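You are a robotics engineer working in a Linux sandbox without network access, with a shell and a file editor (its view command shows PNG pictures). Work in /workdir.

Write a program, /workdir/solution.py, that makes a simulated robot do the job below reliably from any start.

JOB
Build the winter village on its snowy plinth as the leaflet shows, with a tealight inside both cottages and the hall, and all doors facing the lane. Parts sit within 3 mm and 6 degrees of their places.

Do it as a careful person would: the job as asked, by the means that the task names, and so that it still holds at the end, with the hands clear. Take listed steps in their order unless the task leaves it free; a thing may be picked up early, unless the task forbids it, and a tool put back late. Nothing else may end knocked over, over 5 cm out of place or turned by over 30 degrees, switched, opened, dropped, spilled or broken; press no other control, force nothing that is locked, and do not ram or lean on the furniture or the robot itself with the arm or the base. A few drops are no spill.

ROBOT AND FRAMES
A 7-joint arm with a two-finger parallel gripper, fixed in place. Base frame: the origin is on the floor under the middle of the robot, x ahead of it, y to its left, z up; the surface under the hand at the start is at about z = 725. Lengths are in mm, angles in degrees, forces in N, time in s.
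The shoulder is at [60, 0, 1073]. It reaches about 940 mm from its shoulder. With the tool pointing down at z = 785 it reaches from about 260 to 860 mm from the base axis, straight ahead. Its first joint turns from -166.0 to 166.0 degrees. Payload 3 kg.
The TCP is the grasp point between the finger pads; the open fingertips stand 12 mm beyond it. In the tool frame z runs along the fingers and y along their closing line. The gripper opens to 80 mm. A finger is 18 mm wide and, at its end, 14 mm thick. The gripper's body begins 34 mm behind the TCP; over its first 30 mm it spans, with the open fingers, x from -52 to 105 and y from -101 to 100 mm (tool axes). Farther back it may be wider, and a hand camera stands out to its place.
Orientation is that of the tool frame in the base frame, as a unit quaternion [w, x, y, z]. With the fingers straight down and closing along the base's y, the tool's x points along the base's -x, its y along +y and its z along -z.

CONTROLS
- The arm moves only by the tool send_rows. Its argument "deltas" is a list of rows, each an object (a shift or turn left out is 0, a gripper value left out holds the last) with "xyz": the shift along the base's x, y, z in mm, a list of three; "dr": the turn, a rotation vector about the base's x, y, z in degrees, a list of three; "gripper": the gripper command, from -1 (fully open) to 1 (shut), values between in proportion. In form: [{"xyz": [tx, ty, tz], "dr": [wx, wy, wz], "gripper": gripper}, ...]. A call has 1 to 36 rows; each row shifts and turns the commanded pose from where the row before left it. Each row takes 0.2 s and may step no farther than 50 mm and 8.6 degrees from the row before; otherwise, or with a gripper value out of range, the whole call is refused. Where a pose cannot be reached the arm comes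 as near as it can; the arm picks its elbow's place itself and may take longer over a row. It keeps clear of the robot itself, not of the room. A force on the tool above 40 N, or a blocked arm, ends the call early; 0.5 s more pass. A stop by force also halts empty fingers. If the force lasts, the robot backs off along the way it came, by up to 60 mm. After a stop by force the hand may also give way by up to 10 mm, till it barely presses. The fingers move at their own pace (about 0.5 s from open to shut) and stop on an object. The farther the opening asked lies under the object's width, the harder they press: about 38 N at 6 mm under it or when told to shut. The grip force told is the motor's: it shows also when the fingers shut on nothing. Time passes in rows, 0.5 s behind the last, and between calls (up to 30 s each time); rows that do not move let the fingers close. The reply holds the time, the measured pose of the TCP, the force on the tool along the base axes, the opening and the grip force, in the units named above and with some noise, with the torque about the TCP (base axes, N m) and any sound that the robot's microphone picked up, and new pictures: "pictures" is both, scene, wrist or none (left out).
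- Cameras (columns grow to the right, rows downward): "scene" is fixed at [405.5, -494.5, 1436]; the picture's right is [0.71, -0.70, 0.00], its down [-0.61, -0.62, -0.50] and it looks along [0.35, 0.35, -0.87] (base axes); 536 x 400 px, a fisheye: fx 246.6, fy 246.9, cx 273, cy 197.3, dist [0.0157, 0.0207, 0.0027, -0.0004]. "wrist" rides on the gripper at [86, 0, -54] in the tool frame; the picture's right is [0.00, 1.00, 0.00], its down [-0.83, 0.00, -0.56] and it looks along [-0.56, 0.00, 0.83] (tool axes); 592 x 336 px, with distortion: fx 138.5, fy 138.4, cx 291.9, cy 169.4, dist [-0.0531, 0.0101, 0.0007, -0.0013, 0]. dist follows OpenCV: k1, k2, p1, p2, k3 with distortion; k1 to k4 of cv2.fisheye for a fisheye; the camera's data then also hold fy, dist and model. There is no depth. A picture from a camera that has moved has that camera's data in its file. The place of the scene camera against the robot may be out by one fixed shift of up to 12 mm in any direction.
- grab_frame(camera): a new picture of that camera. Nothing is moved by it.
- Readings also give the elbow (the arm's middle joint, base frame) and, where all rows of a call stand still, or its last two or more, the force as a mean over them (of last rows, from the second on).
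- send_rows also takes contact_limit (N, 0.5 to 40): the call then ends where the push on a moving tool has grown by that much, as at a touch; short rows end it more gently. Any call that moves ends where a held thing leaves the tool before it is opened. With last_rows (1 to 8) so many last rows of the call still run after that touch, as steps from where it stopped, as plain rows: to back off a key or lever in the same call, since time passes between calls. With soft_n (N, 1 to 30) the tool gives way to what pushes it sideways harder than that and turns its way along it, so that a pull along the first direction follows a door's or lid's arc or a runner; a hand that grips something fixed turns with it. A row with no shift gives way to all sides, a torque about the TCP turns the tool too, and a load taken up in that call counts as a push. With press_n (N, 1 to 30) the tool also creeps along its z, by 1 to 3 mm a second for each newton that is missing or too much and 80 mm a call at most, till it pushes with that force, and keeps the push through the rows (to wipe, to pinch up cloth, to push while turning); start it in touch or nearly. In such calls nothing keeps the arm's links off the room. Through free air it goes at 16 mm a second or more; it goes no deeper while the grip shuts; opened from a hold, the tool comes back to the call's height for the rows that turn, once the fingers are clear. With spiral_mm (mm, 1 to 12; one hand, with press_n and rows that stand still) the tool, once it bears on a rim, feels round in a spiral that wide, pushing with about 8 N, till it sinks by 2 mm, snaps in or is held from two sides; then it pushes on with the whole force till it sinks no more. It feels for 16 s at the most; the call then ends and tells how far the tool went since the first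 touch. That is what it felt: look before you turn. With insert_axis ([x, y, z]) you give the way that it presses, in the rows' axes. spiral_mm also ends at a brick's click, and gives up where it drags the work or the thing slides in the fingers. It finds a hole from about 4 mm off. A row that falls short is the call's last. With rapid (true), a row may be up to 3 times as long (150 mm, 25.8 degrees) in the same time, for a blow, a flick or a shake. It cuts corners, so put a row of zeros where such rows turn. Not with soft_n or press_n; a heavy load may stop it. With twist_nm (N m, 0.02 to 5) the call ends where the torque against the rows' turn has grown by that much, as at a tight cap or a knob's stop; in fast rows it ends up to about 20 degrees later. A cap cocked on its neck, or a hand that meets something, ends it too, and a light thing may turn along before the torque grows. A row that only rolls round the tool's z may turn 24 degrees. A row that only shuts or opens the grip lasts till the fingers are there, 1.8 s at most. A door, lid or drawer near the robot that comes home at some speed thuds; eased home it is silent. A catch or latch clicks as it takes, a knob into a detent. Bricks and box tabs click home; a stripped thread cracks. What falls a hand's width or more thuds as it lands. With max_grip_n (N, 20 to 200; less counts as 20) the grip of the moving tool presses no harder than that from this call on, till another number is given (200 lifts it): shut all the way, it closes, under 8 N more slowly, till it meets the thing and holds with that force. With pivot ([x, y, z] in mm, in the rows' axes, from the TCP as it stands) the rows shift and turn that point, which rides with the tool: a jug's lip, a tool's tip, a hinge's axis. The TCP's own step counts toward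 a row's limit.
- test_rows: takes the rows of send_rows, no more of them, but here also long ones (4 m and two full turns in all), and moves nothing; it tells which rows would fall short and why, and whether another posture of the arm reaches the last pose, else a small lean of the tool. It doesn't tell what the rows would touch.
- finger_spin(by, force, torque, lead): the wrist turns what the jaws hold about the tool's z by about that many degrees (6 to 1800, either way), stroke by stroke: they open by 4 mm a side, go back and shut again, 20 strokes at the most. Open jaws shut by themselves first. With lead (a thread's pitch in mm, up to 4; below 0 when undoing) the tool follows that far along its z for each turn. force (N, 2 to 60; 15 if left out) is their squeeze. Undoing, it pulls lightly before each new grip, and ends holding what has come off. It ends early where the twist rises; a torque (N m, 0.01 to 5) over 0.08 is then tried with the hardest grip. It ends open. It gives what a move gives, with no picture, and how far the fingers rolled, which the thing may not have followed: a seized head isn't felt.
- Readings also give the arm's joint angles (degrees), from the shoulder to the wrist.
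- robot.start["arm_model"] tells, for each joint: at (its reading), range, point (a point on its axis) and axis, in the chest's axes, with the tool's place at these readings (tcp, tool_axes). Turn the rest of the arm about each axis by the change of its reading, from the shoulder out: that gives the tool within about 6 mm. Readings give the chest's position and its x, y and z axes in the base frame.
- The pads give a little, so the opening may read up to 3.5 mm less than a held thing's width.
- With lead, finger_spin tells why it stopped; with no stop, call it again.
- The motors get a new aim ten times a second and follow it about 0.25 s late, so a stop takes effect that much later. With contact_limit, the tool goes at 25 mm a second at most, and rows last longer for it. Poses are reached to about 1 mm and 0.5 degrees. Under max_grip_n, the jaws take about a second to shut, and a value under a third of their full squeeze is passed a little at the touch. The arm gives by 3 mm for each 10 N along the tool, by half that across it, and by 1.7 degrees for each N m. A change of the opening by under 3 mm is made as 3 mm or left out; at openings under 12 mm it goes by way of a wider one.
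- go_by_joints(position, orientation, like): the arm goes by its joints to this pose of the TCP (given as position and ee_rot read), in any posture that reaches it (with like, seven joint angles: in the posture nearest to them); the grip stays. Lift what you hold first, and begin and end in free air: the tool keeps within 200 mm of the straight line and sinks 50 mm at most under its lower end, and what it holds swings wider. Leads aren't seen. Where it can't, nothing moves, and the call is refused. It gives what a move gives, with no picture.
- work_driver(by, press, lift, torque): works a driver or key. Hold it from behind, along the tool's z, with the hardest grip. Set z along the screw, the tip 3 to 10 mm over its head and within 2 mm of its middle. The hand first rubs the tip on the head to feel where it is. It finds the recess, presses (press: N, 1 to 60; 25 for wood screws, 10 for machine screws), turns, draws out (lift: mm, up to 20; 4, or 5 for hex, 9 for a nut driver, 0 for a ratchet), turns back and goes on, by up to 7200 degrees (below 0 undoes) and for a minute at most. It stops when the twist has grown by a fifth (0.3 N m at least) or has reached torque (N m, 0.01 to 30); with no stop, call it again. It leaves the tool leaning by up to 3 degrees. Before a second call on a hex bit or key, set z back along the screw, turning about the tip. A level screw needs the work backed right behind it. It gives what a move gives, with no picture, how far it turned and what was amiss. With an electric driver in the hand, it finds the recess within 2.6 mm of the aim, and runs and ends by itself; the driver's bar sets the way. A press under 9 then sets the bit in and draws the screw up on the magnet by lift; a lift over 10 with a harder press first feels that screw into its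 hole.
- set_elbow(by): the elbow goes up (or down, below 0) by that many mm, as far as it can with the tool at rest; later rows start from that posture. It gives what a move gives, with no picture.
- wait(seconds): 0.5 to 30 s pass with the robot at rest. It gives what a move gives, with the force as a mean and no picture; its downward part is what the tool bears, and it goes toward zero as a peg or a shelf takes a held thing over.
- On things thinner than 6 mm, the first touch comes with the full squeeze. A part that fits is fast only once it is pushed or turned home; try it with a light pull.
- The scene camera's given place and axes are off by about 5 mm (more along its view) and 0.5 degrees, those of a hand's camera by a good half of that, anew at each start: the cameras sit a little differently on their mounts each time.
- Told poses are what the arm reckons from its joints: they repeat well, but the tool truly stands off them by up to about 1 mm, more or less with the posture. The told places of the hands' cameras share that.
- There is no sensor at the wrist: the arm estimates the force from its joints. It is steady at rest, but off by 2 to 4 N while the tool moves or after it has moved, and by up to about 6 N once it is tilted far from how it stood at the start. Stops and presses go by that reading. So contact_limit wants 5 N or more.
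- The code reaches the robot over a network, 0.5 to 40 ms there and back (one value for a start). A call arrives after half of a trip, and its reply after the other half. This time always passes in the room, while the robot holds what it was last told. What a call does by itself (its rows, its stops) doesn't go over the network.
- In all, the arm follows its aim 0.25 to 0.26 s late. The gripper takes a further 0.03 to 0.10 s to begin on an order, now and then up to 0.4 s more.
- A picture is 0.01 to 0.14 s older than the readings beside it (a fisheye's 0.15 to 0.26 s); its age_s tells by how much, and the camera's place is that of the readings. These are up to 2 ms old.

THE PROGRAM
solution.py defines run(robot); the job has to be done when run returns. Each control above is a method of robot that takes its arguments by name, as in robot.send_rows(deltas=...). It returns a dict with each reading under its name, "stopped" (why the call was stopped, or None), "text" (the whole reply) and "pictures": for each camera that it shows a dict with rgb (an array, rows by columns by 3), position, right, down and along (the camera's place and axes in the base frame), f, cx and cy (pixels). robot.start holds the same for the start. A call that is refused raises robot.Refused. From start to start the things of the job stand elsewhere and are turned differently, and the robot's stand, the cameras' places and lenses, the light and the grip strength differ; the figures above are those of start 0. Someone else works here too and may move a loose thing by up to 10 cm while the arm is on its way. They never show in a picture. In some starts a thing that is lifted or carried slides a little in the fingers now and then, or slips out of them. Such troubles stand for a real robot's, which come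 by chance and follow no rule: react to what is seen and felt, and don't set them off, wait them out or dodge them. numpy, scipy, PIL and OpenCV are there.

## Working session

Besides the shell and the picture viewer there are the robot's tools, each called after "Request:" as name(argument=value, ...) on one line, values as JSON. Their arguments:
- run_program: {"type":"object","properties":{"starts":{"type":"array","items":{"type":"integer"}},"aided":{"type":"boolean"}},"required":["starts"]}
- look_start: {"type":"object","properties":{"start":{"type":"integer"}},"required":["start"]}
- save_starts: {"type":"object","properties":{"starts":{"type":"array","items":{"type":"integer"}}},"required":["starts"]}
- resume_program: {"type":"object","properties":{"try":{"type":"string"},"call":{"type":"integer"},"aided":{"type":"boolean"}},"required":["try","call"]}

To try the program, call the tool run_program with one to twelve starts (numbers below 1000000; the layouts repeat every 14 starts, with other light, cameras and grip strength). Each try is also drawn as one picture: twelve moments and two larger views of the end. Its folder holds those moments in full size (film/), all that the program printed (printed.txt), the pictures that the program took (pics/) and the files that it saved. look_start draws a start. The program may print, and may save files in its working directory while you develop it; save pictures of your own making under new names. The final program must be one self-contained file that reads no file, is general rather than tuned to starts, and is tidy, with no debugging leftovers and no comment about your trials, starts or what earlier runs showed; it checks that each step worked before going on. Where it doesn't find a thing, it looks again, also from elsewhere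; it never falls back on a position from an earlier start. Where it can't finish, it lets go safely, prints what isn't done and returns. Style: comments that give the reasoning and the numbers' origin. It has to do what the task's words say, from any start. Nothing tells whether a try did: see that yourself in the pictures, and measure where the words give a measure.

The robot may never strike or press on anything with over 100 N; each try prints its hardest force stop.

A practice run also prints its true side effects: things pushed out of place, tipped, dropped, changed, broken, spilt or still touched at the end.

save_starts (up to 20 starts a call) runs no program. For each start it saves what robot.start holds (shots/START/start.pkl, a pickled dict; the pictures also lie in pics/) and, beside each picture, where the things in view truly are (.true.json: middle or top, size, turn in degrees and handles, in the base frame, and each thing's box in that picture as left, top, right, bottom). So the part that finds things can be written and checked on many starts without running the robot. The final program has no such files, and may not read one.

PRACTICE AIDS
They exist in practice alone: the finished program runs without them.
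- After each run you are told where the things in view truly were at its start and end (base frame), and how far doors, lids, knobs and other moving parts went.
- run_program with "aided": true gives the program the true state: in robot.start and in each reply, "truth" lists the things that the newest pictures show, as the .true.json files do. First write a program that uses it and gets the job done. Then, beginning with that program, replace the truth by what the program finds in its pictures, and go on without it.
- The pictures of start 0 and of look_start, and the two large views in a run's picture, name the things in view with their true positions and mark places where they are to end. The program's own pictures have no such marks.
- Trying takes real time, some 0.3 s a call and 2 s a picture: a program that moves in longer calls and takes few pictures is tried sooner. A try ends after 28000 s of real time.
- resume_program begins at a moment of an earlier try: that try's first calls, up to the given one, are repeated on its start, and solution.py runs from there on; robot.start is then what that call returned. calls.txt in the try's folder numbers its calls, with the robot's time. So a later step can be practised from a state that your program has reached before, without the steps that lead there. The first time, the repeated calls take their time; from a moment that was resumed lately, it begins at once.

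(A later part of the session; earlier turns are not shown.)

View /workdir/v/a.png

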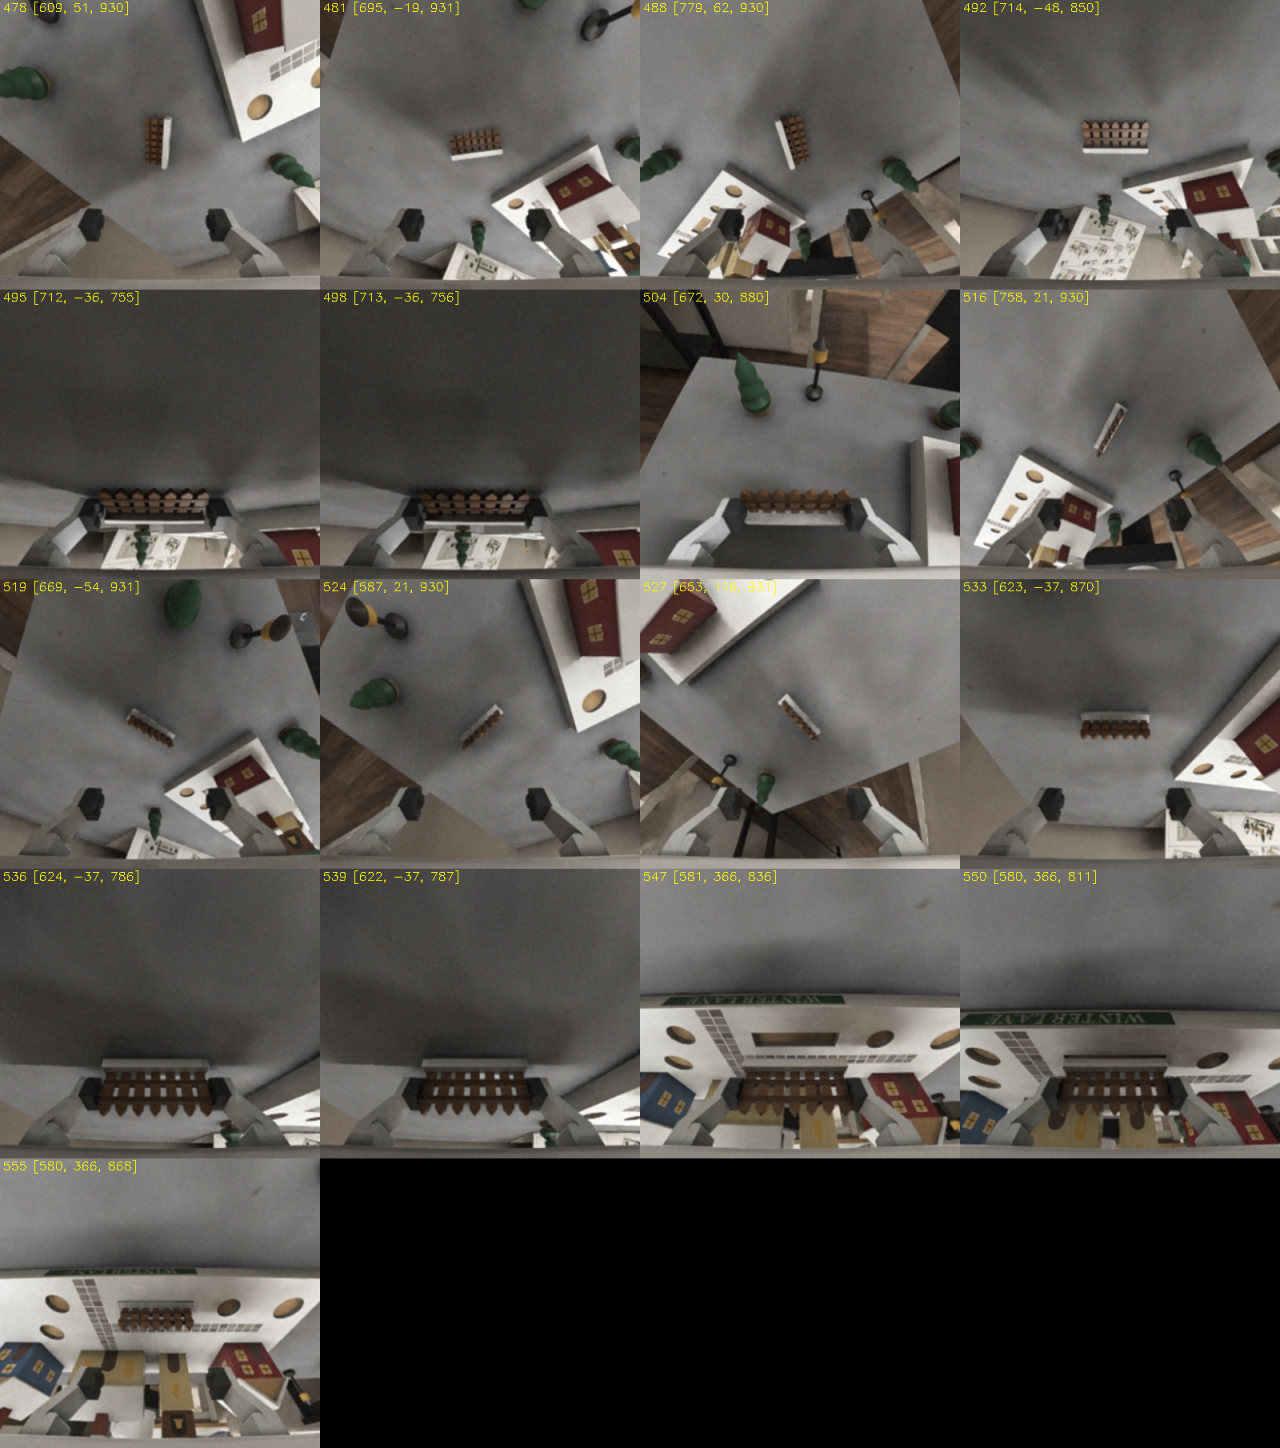

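Request:
run_program(starts=[113,115,116,117,118,119,120])

```text
start 113: the program ran to its end; ended at 863 s after 550 calls; force stops 0; side effects: none; picture: runs/047_start113/film.png
truly, at the start (base frame, mm): snowy plinth middle [458.0, 354.0, 736.0], turned -45.0 degrees; battery tealight middle [424.0, 603.0, 743.0], turned 20.0 degrees; red cottage middle [640.0, 95.0, 756.0], turned -89.0 degrees; short snowy roof middle [760.0, 190.0, 754.0], turned 46.0 degrees; battery tealight middle [573.0, 464.0, 743.0], turned -76.0 degrees; cream church hall middle [49.0, 570.0, 756.0], turned 5.0 degrees; long snowy roof middle [185.0, 530.0, 755.0], turned 42.0 degrees; battery tealight middle [620.0, 406.0, 743.0], turned -138.0 degrees; blue cottage middle [288.0, 654.0, 756.0], turned -26.0 degrees; short snowy roof middle [677.0, -58.0, 754.0], turned 179.0 degrees; cream church tower middle [210.0, 787.0, 769.0], turned -53.0 degrees; brown belfry middle [444.0, 676.0, 744.0], turned -115.0 degrees; teal spire middle [414.0, 773.0, 756.0], turned -116.0 degrees; green wooden fir middle [402.0, 176.0, 762.0], turned 179.0 degrees; green wooden fir middle [496.0, 65.0, 762.0], turned 94.0 degrees; green wooden fir middle [585.0, -13.0, 762.0], turned -16.0 degrees
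truly, at the end (base frame, mm): snowy plinth middle [458.0, 354.0, 736.0], turned -45.0 degrees; red cottage middle [369.0, 499.0, 771.0], turned -45.0 degrees; short snowy roof middle [605.0, 264.0, 824.0], turned -45.0 degrees; cream church hall middle [517.0, 366.0, 771.0], turned -45.0 degrees; long snowy roof middle [517.0, 367.0, 825.0], turned 135.0 degrees; blue cottage middle [605.0, 264.0, 771.0], turned -45.0 degrees; short snowy roof middle [369.0, 498.0, 824.0], turned 135.0 degrees; cream church tower middle [449.0, 432.0, 784.0], turned -45.0 degrees; brown belfry middle [450.0, 432.0, 840.0], turned -45.0 degrees; teal spire middle [449.0, 433.0, 884.0], turned 45.0 degrees; green wooden fir middle [520.0, 263.0, 777.0], turned 134.0 degrees; green wooden fir middle [545.0, 180.0, 777.0], turned 139.0 degrees; green wooden fir middle [280.0, 444.0, 777.0], turned -46.0 degrees; black lamp post middle [464.0, 253.0, 777.0], turned -70.0 degrees; black lamp post middle [331.0, 393.0, 777.0], turned 77.0 degrees; brown picket fence middle [389.0, 334.0, 759.0], turned -45.0 degrees

start 115: the program ran to its end; ended at 1229 s after 701 calls; force stops 0; side effects: none; picture: runs/047_start115/film.png
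truly, at the start (base frame, mm): snowy plinth middle [391.0, -161.0, 736.0], turned 87.0 degrees; battery tealight middle [629.0, -43.0, 743.0], turned 17.0 degrees; red cottage middle [643.0, -633.0, 756.0], turned -21.0 degrees; short snowy roof middle [337.0, -564.0, 754.0], turned -26.0 degrees; battery tealight middle [583.0, -124.0, 743.0], turned 174.0 degrees; cream church hall middle [312.0, 224.0, 756.0], turned 31.0 degrees; long snowy roof middle [478.0, 163.0, 755.0], turned -61.0 degrees; battery tealight middle [587.0, -342.0, 743.0], turned -122.0 degrees; blue cottage middle [679.0, 286.0, 756.0], turned 82.0 degrees; short snowy roof middle [414.0, -675.0, 754.0], turned 89.0 degrees; cream church tower middle [316.0, 351.0, 769.0], turned 3.0 degrees; brown belfry middle [610.0, 59.0, 744.0], turned -127.0 degrees; teal spire middle [567.0, 338.0, 756.0], turned -14.0 degrees; green wooden fir middle [641.0, -439.0, 762.0], turned -22.0 degrees; green wooden fir middle [594.0, -536.0, 762.0], turned -91.0 degrees; green wooden fir middle [718.0, -541.0, 762.0], turned 167.0 degrees
truly, at the end (base frame, mm): snowy plinth middle [391.0, -161.0, 736.0], turned 87.0 degrees; red cottage middle [343.0, -325.0, 771.0], turned 87.0 degrees; short snowy roof middle [359.0, 8.0, 824.0], turned -93.0 degrees; cream church hall middle [343.0, -125.0, 771.0], turned 88.0 degrees; long snowy roof middle [343.0, -125.0, 825.0], turned 88.0 degrees; blue cottage middle [359.0, 8.0, 771.0], turned 88.0 degrees; short snowy roof middle [343.0, -324.0, 824.0], turned 87.0 degrees; cream church tower middle [338.0, -222.0, 784.0], turned 87.0 degrees; brown belfry middle [338.0, -222.0, 840.0], turned 177.0 degrees; teal spire middle [338.0, -222.0, 884.0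], turned -93.0 degrees; green wooden fir middle [416.0, -55.0, 777.0], turned -52.0 degrees; green wooden fir middle [444.0, -354.0, 777.0], turned 7.0 degrees; green wooden fir middle [461.0, 20.0, 777.0], turned 124.0 degrees; black lamp post middle [463.0, -89.0, 777.0], turned -125.0 degrees; black lamp post middle [447.0, -282.0, 777.0], turned -15.0 degrees; brown picket fence middle [451.0, -200.0, 759.0], turned 87.0 degrees
Setback: it slipped in the fingers.
Seeking the short roof.
Setback: it slipped in the fingers.
Seeking the fir.
Seeking the fir.
Seeking the fir.

start 116: the program ran to its end; ended at 916 s after 563 calls; force stops 0; side effects: none; picture: runs/047_start116/film.png
truly, at the start (base frame, mm): snowy plinth middle [511.0, -100.0, 736.0], turned -90.0 degrees; battery tealight middle [688.0, -105.0, 743.0], turned 36.0 degrees; red cottage middle [528.0, -398.0, 756.0], turned -58.0 degrees; short snowy roof middle [739.0, -398.0, 754.0], turned 158.0 degrees; battery tealight middle [670.0, -31.0, 743.0], turned 10.0 degrees; cream church hall middle [353.0, 286.0, 756.0], turned -82.0 degrees; long snowy roof middle [757.0, 248.0, 755.0], turned 60.0 degrees; battery tealight middle [664.0, -261.0, 743.0], turned 118.0 degrees; blue cottage middle [675.0, 69.0, 756.0], turned -180.0 degrees; short snowy roof middle [368.0, -510.0, 754.0], turned 138.0 degrees; cream church tower middle [359.0, 1.0, 769.0], turned -119.0 degrees; brown belfry middle [530.0, 270.0, 744.0], turned 4.0 degrees; teal spire middle [485.0, 333.0, 756.0], turned 92.0 degrees; green wooden fir middle [431.0, -380.0, 762.0], turned 24.0 degrees; green wooden fir middle [639.0, -452.0, 762.0], turned 144.0 degrees; green wooden fir middle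 [557.0, -502.0, 762.0], turned -150.0 degrees
truly, at the end (base frame, mm): snowy plinth middle [511.0, -100.0, 736.0], turned -90.0 degrees; red cottage middle [552.0, 65.0, 771.0], turned -90.0 degrees; short snowy roof middle [552.0, 65.0, 824.0], turned 90.0 degrees; cream church hall middle [561.0, -135.0, 771.0], turned -90.0 degrees; long snowy roof middle [562.0, -135.0, 825.0], turned 90.0 degrees; blue cottage middle [551.0, -268.0, 771.0], turned -90.0 degrees; short snowy roof middle [551.0, -268.0, 824.0], turned 90.0 degrees; cream church tower middle [561.0, -39.0, 784.0], turned -90.0 degrees; brown belfry middle [560.0, -39.0, 840.0], turned -91.0 degrees; teal spire middle [561.0, -39.0, 884.0], turned 89.0 degrees; green wooden fir middle [491.0, -208.0, 777.0], turned 9.0 degrees; green wooden fir middle [449.0, -285.0, 777.0], turned -156.0 degrees; green wooden fir middle [449.0, 90.0, 777.0], turned -180.0 degrees; black lamp post middle [448.0, 18.0, 777.0], turned -128.0 degrees; black lamp post middle [443.0, -176.0, 777.0], turned -168.0 degrees; brown picket fence middle [449.0, -64.0, 759.0], turned 90.0 degrees
Setback: it has turned in the fingers.
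Seeking the hall.

start 117: the program ran to its end; ended at 925 s after 516 calls; force stops 0; side effects: none; picture: runs/047_start117/film.png
truly, at the start (base frame, mm): snowy plinth middle [503.0, 291.0, 736.0], turned -45.0 degrees; battery tealight middle [657.0, 383.0, 743.0], turned 135.0 degrees; red cottage middle [790.0, -141.0, 756.0], turned -145.0 degrees; short snowy roof middle [742.0, 65.0, 754.0], turned 102.0 degrees; battery tealight middle [781.0, 256.0, 743.0], turned -50.0 degrees; cream church hall middle [192.0, 396.0, 756.0], turned 107.0 degrees; long snowy roof middle [285.0, 503.0, 755.0], turned 76.0 degrees; battery tealight middle [727.0, 305.0, 743.0], turned 11.0 degrees; blue cottage middle [313.0, 676.0, 756.0], turned -163.0 degrees; short snowy roof middle [656.0, -89.0, 754.0], turned -90.0 degrees; cream church tower middle [223.0, 736.0, 769.0], turned 48.0 degrees; brown belfry middle [158.0, 549.0, 744.0], turned 176.0 degrees; teal spire middle [245.0, 628.0, 756.0], turned 43.0 degrees; green wooden fir middle [921.0, 182.0, 762.0], turned 52.0 degrees; green wooden fir middle [848.0, -25.0, 762.0], turned 39.0 degrees; green wooden fir middle [904.0, 43.0, 762.0], turned -58.0 degrees
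truly, at the end (base frame, mm): snowy plinth middle [503.0, 291.0, 736.0], turned -45.0 degrees; red cottage middle [414.0, 436.0, 771.0], turned -45.0 degrees; short snowy roof middle [651.0, 200.0, 824.0], turned 135.0 degrees; cream church hall middle [562.0, 303.0, 771.0], turned -45.0 degrees; long snowy roof middle [562.0, 303.0, 825.0], turned 135.0 degrees; blue cottage middle [650.0, 200.0, 771.0], turned -45.0 degrees; short snowy roof middle [413.0, 436.0, 824.0], turned -45.0 degrees; cream church tower middle [494.0, 371.0, 784.0], turned -45.0 degrees; brown belfry middle [494.0, 371.0, 840.0], turned 135.0 degrees; teal spire middle [494.0, 371.0, 884.0], turned -45.0 degrees; green wooden fir middle [589.0, 117.0, 777.0], turned 111.0 degrees; green wooden fir middle [324.0, 381.0, 777.0], turned 9.0 degrees; green wooden fir middle [565.0, 201.0, 777.0], turned -42.0 degrees; black lamp post middle [508.0, 189.0, 777.0], turned -27.0 degrees; black lamp post middle [375.0, 330.0, 777.0], turned -19.0 degrees; brown picket fence middle [435.0, 271.0, 759.0], turned -45.0 degrees

start 118: the program ran to its end; ended at 1073 s after 623 calls; force stops 0; side effects: none; picture: runs/047_start118/film.png
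truly, at the start (base frame, mm): snowy plinth middle [461.0, 309.0, 736.0], turned -51.0 degrees; battery tealight middle [553.0, 446.0, 743.0], turned -27.0 degrees; red cottage middle [823.0, -33.0, 756.0], turned -77.0 degrees; short snowy roof middle [698.0, 132.0, 754.0], turned 129.0 degrees; battery tealight middle [662.0, 424.0, 743.0], turned -139.0 degrees; cream church hall middle [129.0, 471.0, 756.0], turned -155.0 degrees; long snowy roof middle [254.0, 553.0, 755.0], turned -42.0 degrees; battery tealight middle [889.0, 138.0, 743.0], turned 70.0 degrees; blue cottage middle [300.0, 694.0, 756.0], turned -82.0 degrees; short snowy roof middle [678.0, -95.0, 754.0], turned -142.0 degrees; cream church tower middle [155.0, 623.0, 769.0], turned -178.0 degrees; brown belfry middle [280.0, 798.0, 744.0], turned 50.0 degrees; teal spire middle [335.0, 591.0, 756.0], turned 155.0 degrees; green wooden fir middle [781.0, 170.0, 762.0], turned 160.0 degrees; green wooden fir middle [602.0, 57.0, 762.0], turned 74.0 degrees; green wooden fir middle [730.0, -10.0, 762.0], turned 54.0 degrees
truly, at the end (base frame, mm): snowy plinth middle [461.0, 309.0, 736.0], turned -51.0 degrees; red cottage middle [388.0, 462.0, 771.0], turned -51.0 degrees; short snowy roof middle [388.0, 462.0, 824.0], turned 129.0 degrees; cream church hall middle [521.0, 314.0, 771.0], turned -51.0 degrees; long snowy roof middle [521.0, 315.0, 825.0], turned -51.0 degrees; blue cottage middle [598.0, 203.0, 771.0], turned -51.0 degrees; short snowy roof middle [598.0, 204.0, 824.0], turned -51.0 degrees; cream church tower middle [461.0, 388.0, 784.0], turned -51.0 degrees; brown belfry middle [461.0, 389.0, 840.0], turned 39.0 degrees; teal spire middle [461.0, 389.0, 884.0],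 turned 39.0 degrees; green wooden fir middle [514.0, 213.0, 777.0], turned -146.0 degrees; green wooden fir middle [530.0, 127.0, 777.0], turned 128.0 degrees; green wooden fir middle [293.0, 418.0, 777.0], turned 18.0 degrees; black lamp post middle [456.0, 207.0, 777.0], turned -126.0 degrees; black lamp post middle [339.0, 361.0, 777.0], turned 26.0 degrees; brown picket fence middle [390.0, 297.0, 759.0], turned 129.0 degrees
Setback: it slipped in the fingers.
Seeking the hall.
Setback: the hand met something.
Seeking the fence.

start 119: the program ran to its end; ended at 894 s after 551 calls; force stops 0; side effects: none; picture: runs/047_start119/film.png
truly, at the start (base frame, mm): snowy plinth middle [484.0, 259.0, 736.0], turned -44.0 degrees; battery tealight middle [240.0, 623.0, 743.0], turned 121.0 degrees; red cottage middle [946.0, 54.0, 756.0], turned -147.0 degrees; short snowy roof middle [827.0, 219.0, 754.0], turned 48.0 degrees; battery tealight middle [737.0, 124.0, 743.0], turned -13.0 degrees; cream church hall middle [272.0, 220.0, 756.0], turned 158.0 degrees; long snowy roof middle [416.0, 706.0, 755.0], turned -18.0 degrees; battery tealight middle [545.0, 418.0, 743.0], turned 35.0 degrees; blue cottage middle [308.0, 471.0, 756.0], turned 136.0 degrees; short snowy roof middle [659.0, -98.0, 754.0], turned 78.0 degrees; cream church tower middle [67.0, 662.0, 769.0], turned -33.0 degrees; brown belfry middle [178.0, 386.0, 744.0], turned 105.0 degrees; teal spire middle [193.0, 470.0, 756.0], turned -96.0 degrees; green wooden fir middle [405.0, 65.0, 762.0], turned -153.0 degrees; green wooden fir middle [650.0, 306.0, 762.0], turned 156.0 degrees; green wooden fir middle [729.0, -45.0, 762.0], turned 151.0 degrees
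truly, at the end (base frame, mm): snowy plinth middle [484.0, 259.0, 736.0], turned -44.0 degrees; red cottage middle [394.0, 402.0, 771.0], turned -44.0 degrees; short snowy roof middle [633.0, 169.0, 824.0], turned -44.0 degrees; cream church hall middle [544.0, 270.0, 771.0], turned -44.0 degrees; long snowy roof middle [543.0, 270.0, 825.0], turned 135.0 degrees; blue cottage middle [632.0, 169.0, 771.0], turned -44.0 degrees; short snowy roof middle [394.0, 401.0, 824.0], turned 136.0 degrees; cream church tower middle [475.0, 337.0, 784.0], turned -45.0 degrees; brown belfry middle [475.0, 338.0, 840.0], turned 45.0 degrees; teal spire middle [474.0, 337.0, 884.0], turned -135.0 degrees; green wooden fir middle [548.0, 169.0, 777.0], turned -92.0 degrees; green wooden fir middle [573.0, 85.0, 777.0], turned 37.0 degrees; green wooden fir middle [305.0, 348.0, 777.0], turned 121.0 degrees; black lamp post middle [356.0, 297.0, 777.0], turned -23.0 degrees; black lamp post middle [490.0, 158.0, 777.0], turned 113.0 degrees; brown picket fence middle [416.0, 238.0, 759.0], turned 136.0 degrees

start 120: the program ran to its end; ended at 898 s after 543 calls; force stops 0; side effects: none; picture: runs/047_start120/film.png
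truly, at the start (base frame, mm): snowy plinth middle [433.0, 250.0, 736.0], turned -40.0 degrees; battery tealight middle [599.0, 387.0, 743.0], turned -121.0 degrees; red cottage middle [822.0, 84.0, 756.0], turned 30.0 degrees; short snowy roof middle [678.0, 64.0, 754.0], turned -87.0 degrees; battery tealight middle [396.0, 584.0, 743.0], turned 179.0 degrees; cream church hall middle [167.0, 460.0, 756.0], turned -34.0 degrees; long snowy roof middle [279.0, 554.0, 755.0], turned -171.0 degrees; battery tealight middle [457.0, 451.0, 743.0], turned -149.0 degrees; blue cottage middle [362.0, 779.0, 756.0], turned 47.0 degrees; short snowy roof middle [692.0, -86.0, 754.0], turned -76.0 degrees; cream church tower middle [220.0, 631.0, 769.0], turned -51.0 degrees; brown belfry middle [47.0, 460.0, 744.0], turned 134.0 degrees; teal spire middle [39.0, 545.0, 756.0], turned 49.0 degrees; green wooden fir middle [754.0, -11.0, 762.0], turned 177.0 degrees; green wooden fir middle [814.0, 338.0, 762.0], turned 21.0 degrees; green wooden fir middle [675.0, 282.0, 762.0], turned -113.0 degrees
truly, at the end (base frame, mm): snowy plinth middle [433.0, 250.0, 736.0], turned -40.0 degrees; red cottage middle [332.0, 387.0, 771.0], turned -40.0 degrees; short snowy roof middle [588.0, 172.0, 824.0], turned -40.0 degrees; cream church hall middle [491.0, 267.0, 771.0], turned -40.0 degrees; long snowy roof middle [491.0, 267.0, 825.0], turned 140.0 degrees; blue cottage middle [588.0, 173.0, 771.0], turned -40.0 degrees; short snowy roof middle [332.0, 388.0, 824.0], turned -40.0 degrees; cream church tower middle [418.0, 328.0, 784.0], turned -40.0 degrees; brown belfry middle [418.0, 329.0, 840.0], turned -41.0 degrees; teal spire middle [418.0, 329.0, 884.0], turned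 -41.0 degrees; green wooden fir middle [248.0, 324.0, 777.0], turned 152.0 degrees; green wooden fir middle [536.0, 85.0, 777.0], turned 41.0 degrees; green wooden fir middle [503.0, 166.0, 777.0], turned -63.0 degrees; black lamp post middle [303.0, 279.0, 777.0], turned 85.0 degrees; black lamp post middle [447.0, 150.0, 778.0], turned 123.0 degrees; brown picket fence middle [367.0, 225.0, 759.0], turned 140.0 degrees
```

```bash
cd /workdir; cat > meas.py <<'E'
import numpy as np
# plinth; red, hall, blue, tower (x,y,yaw); long roof, short roofs, belfry, spire, fence (x,y,yaw); firs, lamps (x,y)
D={
107:"451,-15,-92|498,149,-92 500,-51,-92 485,-185,-92 503,45,-92|500,-51,88 498,149,88 486,-185,-92 504,46,178 504,46,-3 390,23,88|382,-196 427,-122 396,177 393,106 380,-88",
108:"372,381,-40|271,518,-40 430,398,-40 526,304,-40 356,459,-40|430,398,-40 271,518,-40 527,305,140 356,459,-40 356,460,50 305,355,-40|441,296 187,456 474,214 386,280 241,410",
109:"440,286,132|520,137,132 380,278,131 298,385,132 444,207,132|379,278,-49 520,137,-48 298,385,-48 443,207,132 443,207,42 509,301,-48|613,186 362,466 382,379 564,240 441,387",
110:"467,111,-90|508,275,-90 517,76,-91 506,-57,-90 518,172,-90|517,76,-91 508,275,-90 506,-57,90 519,171,-1 519,172,90 405,147,90|404,-74 446,3 407,301 398,37 406,229",
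111:"467,246,-45|379,391,-45 527,257,-45 614,156,-45 458,326,-45|528,257,-45 378,392,135 614,157,135 458,326,45 458,326,45 398,227,-45|554,71 289,337 529,156 339,286 472,144",
112:"424,363,-46|338,510,-46 483,374,-46 569,270,-46 416,442,-46|483,374,-46 338,510,134 569,270,-46 416,441,-46 416,441,-46 354,345,-46|484,272 247,457 508,187 297,405 427,261",
128:"392,-93,97|373,-262,97 338,-66,97 331,69,98 350,-162,97|338,-65,-83 374,-263,97 331,69,97 349,-162,97 349,-161,8 458,-120,97|398,16 430,99 478,-274 468,-202 449,-10",
113:"458,354,-45|369,499,-45 517,366,-45 605,264,-45 449,432,-45|517,367,135 369,498,135 605,264,-45 450,432,-45 449,433,45 389,334,-45|520,263 545,180 280,444 464,253 331,393",
115:"391,-161,87|343,-325,87 343,-125,88 359,8,88 338,-222,87|343,-125,88 343,-324,87 359,8,-93 338,-222,177 338,-222,-93 451,-200,87|416,-55 444,-354 461,20 463,-89 447,-282",
116:"511,-100,-90|552,65,-90 561,-135,-90 551,-268,-90 561,-39,-90|562,-135,90 552,65,90 551,-268,90 560,-39,-91 561,-39,89 449,-64,90|491,-208 449,-285 449,90 448,18 443,-176",
117:"503,291,-45|414,436,-45 562,303,-45 650,200,-45 494,371,-45|562,303,135 413,436,-45 651,200,135 494,371,135 494,371,-45 435,271,-45|589,117 324,381 565,201 508,189 375,330",
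118:"461,309,-51|388,462,-51 521,314,-51 598,203,-51 461,388,-51|521,315,-51 388,462,129 598,204,-51 461,389,39 461,389,39 390,297,129|514,213 530,127 293,418 456,207 339,361",
119:"484,259,-44|394,402,-44 544,270,-44 632,169,-44 475,337,-45|543,270,135 394,401,136 633,169,-44 475,338,45 474,337,-135 416,238,136|548,169 573,85 305,348 356,297 490,158",
120:"433,250,-40|332,387,-40 491,267,-40 588,173,-40 418,328,-40|491,267,140 332,388,-40 588,172,-40 418,329,-41 418,329,-41 367,225,140|248,324 536,85 503,166 303,279 447,150"}
A=[(-165,40),(34,50),(168,40),(-62,50)]; B=[(34,50),(-165,40),(168,40),(-62,50),(-62,50),(-35,-62)]; PB=[180,180,180,90,90,180]
C=np.array([(-118,-62),(75,-68),(-190,-62),(108,-20),(185,-62)])
for s,t in D.items():
    (p,),a,b,c=[[np.array(x.split(','),float) for x in g.split()] for g in t.split('|')]
    co,si=np.cos(np.radians(p[2])),np.sin(np.radians(p[2])); loc=lambda q:np.array([[co,si],[-si,co]])@(q[:2]-p[:2])
    d=[np.linalg.norm(loc(q)-w) for q,w in zip(a+b,A+B)]+[np.linalg.norm(C-loc(q),axis=1).min() for q in c]
    y=[abs((q[2]-p[2]+P/2)%P-P/2) for q,P in zip(a+b,[360]*4+PB)]
    print(s,'worst mm',round(max(d),1),'worst deg',max(y))
E
python meas.py; python lights.py 047 113:458,354,-45 115:391,-161,87 116:511,-100,-90 117:503,291,-45 118:461,309,-51 119:484,259,-44 120:433,250,-40; cmp solution.py runs/047_start120/solution.py && cmp solution.py runs/046_start107/solution.py && echo same; grep -n -i -E "open\(['\"]|pickle|truth|import |trial run|start [0-9]" solution.py
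```

```text
107 worst mm 1.8 worst deg 1.0
108 worst mm 1.5 worst deg 0.0
109 worst mm 1.4 worst deg 1.0
110 worst mm 2.8 worst deg 1.0
111 worst mm 1.6 worst deg 0.0
112 worst mm 1.6 worst deg 0.0
128 worst mm 2.1 worst deg 1.0
113 worst mm 1.7 worst deg 0.0
115 worst mm 1.7 worst deg 1.0
116 worst mm 1.4 worst deg 1.0
117 worst mm 1.6 worst deg 0.0
118 worst mm 1.1 worst deg 0.0
119 worst mm 2.2 worst deg 1.0
120 worst mm 1.8 worst deg 1.0
same
11:import collections
12:import contextlib
13:import functools
14:import itertools
16:import cv2
17:import numpy as np
18:from scipy.spatial import ConvexHull
19:from scipy.spatial.transform import Rotation
170:        """How far points lie outside (a little short of the truth beyond edges and corners)."""
```

View /workdir/v/lights.png

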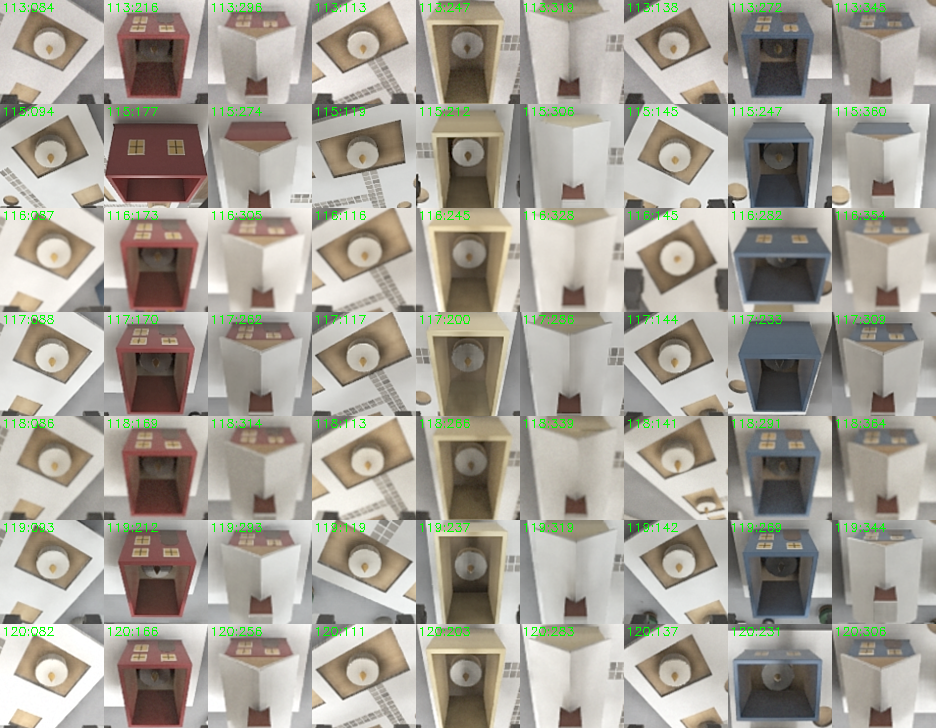

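View /workdir/runs/047_start118/film.png

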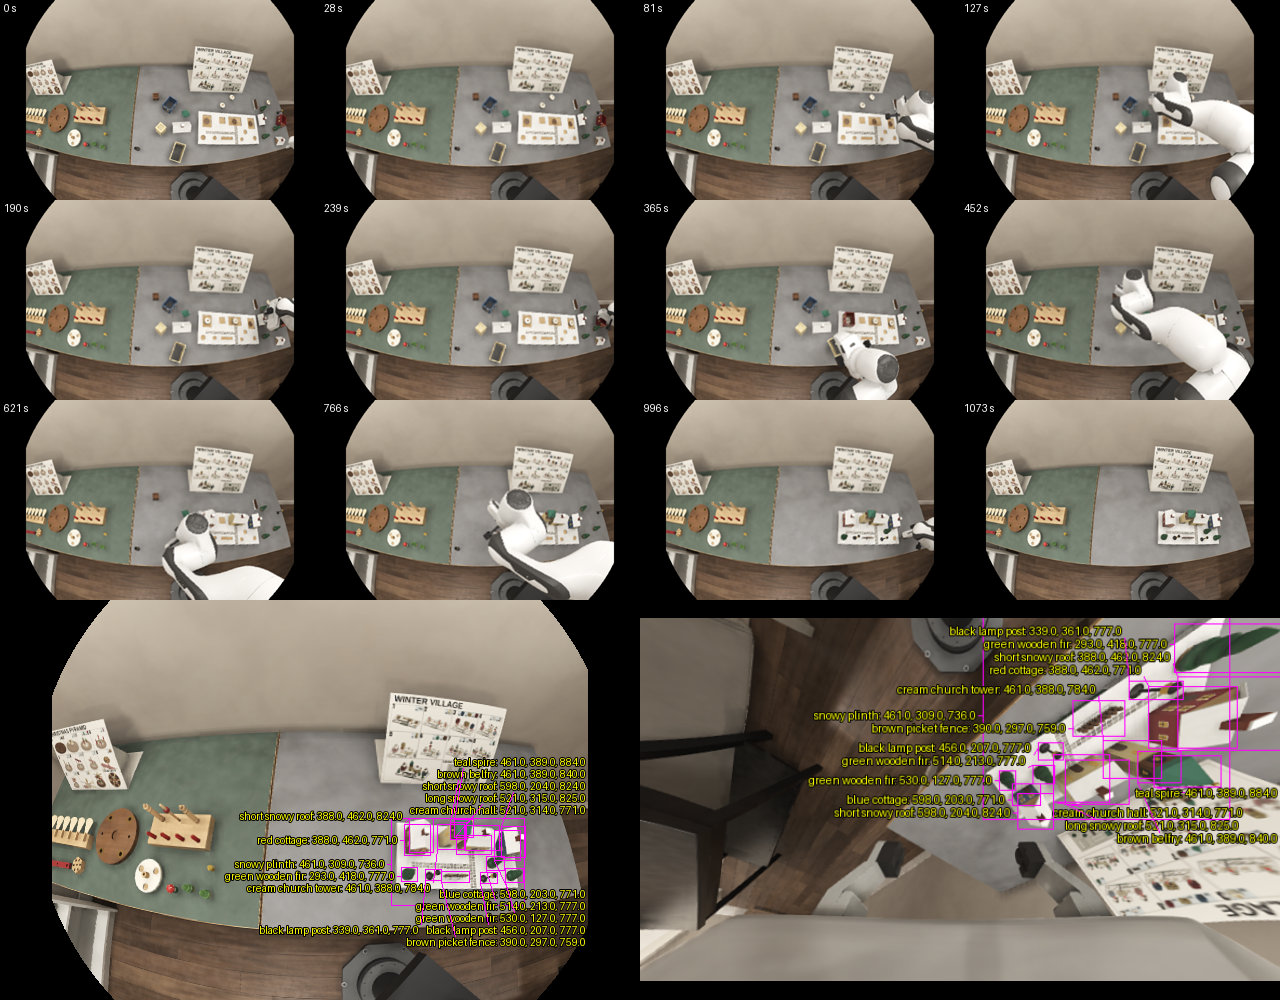

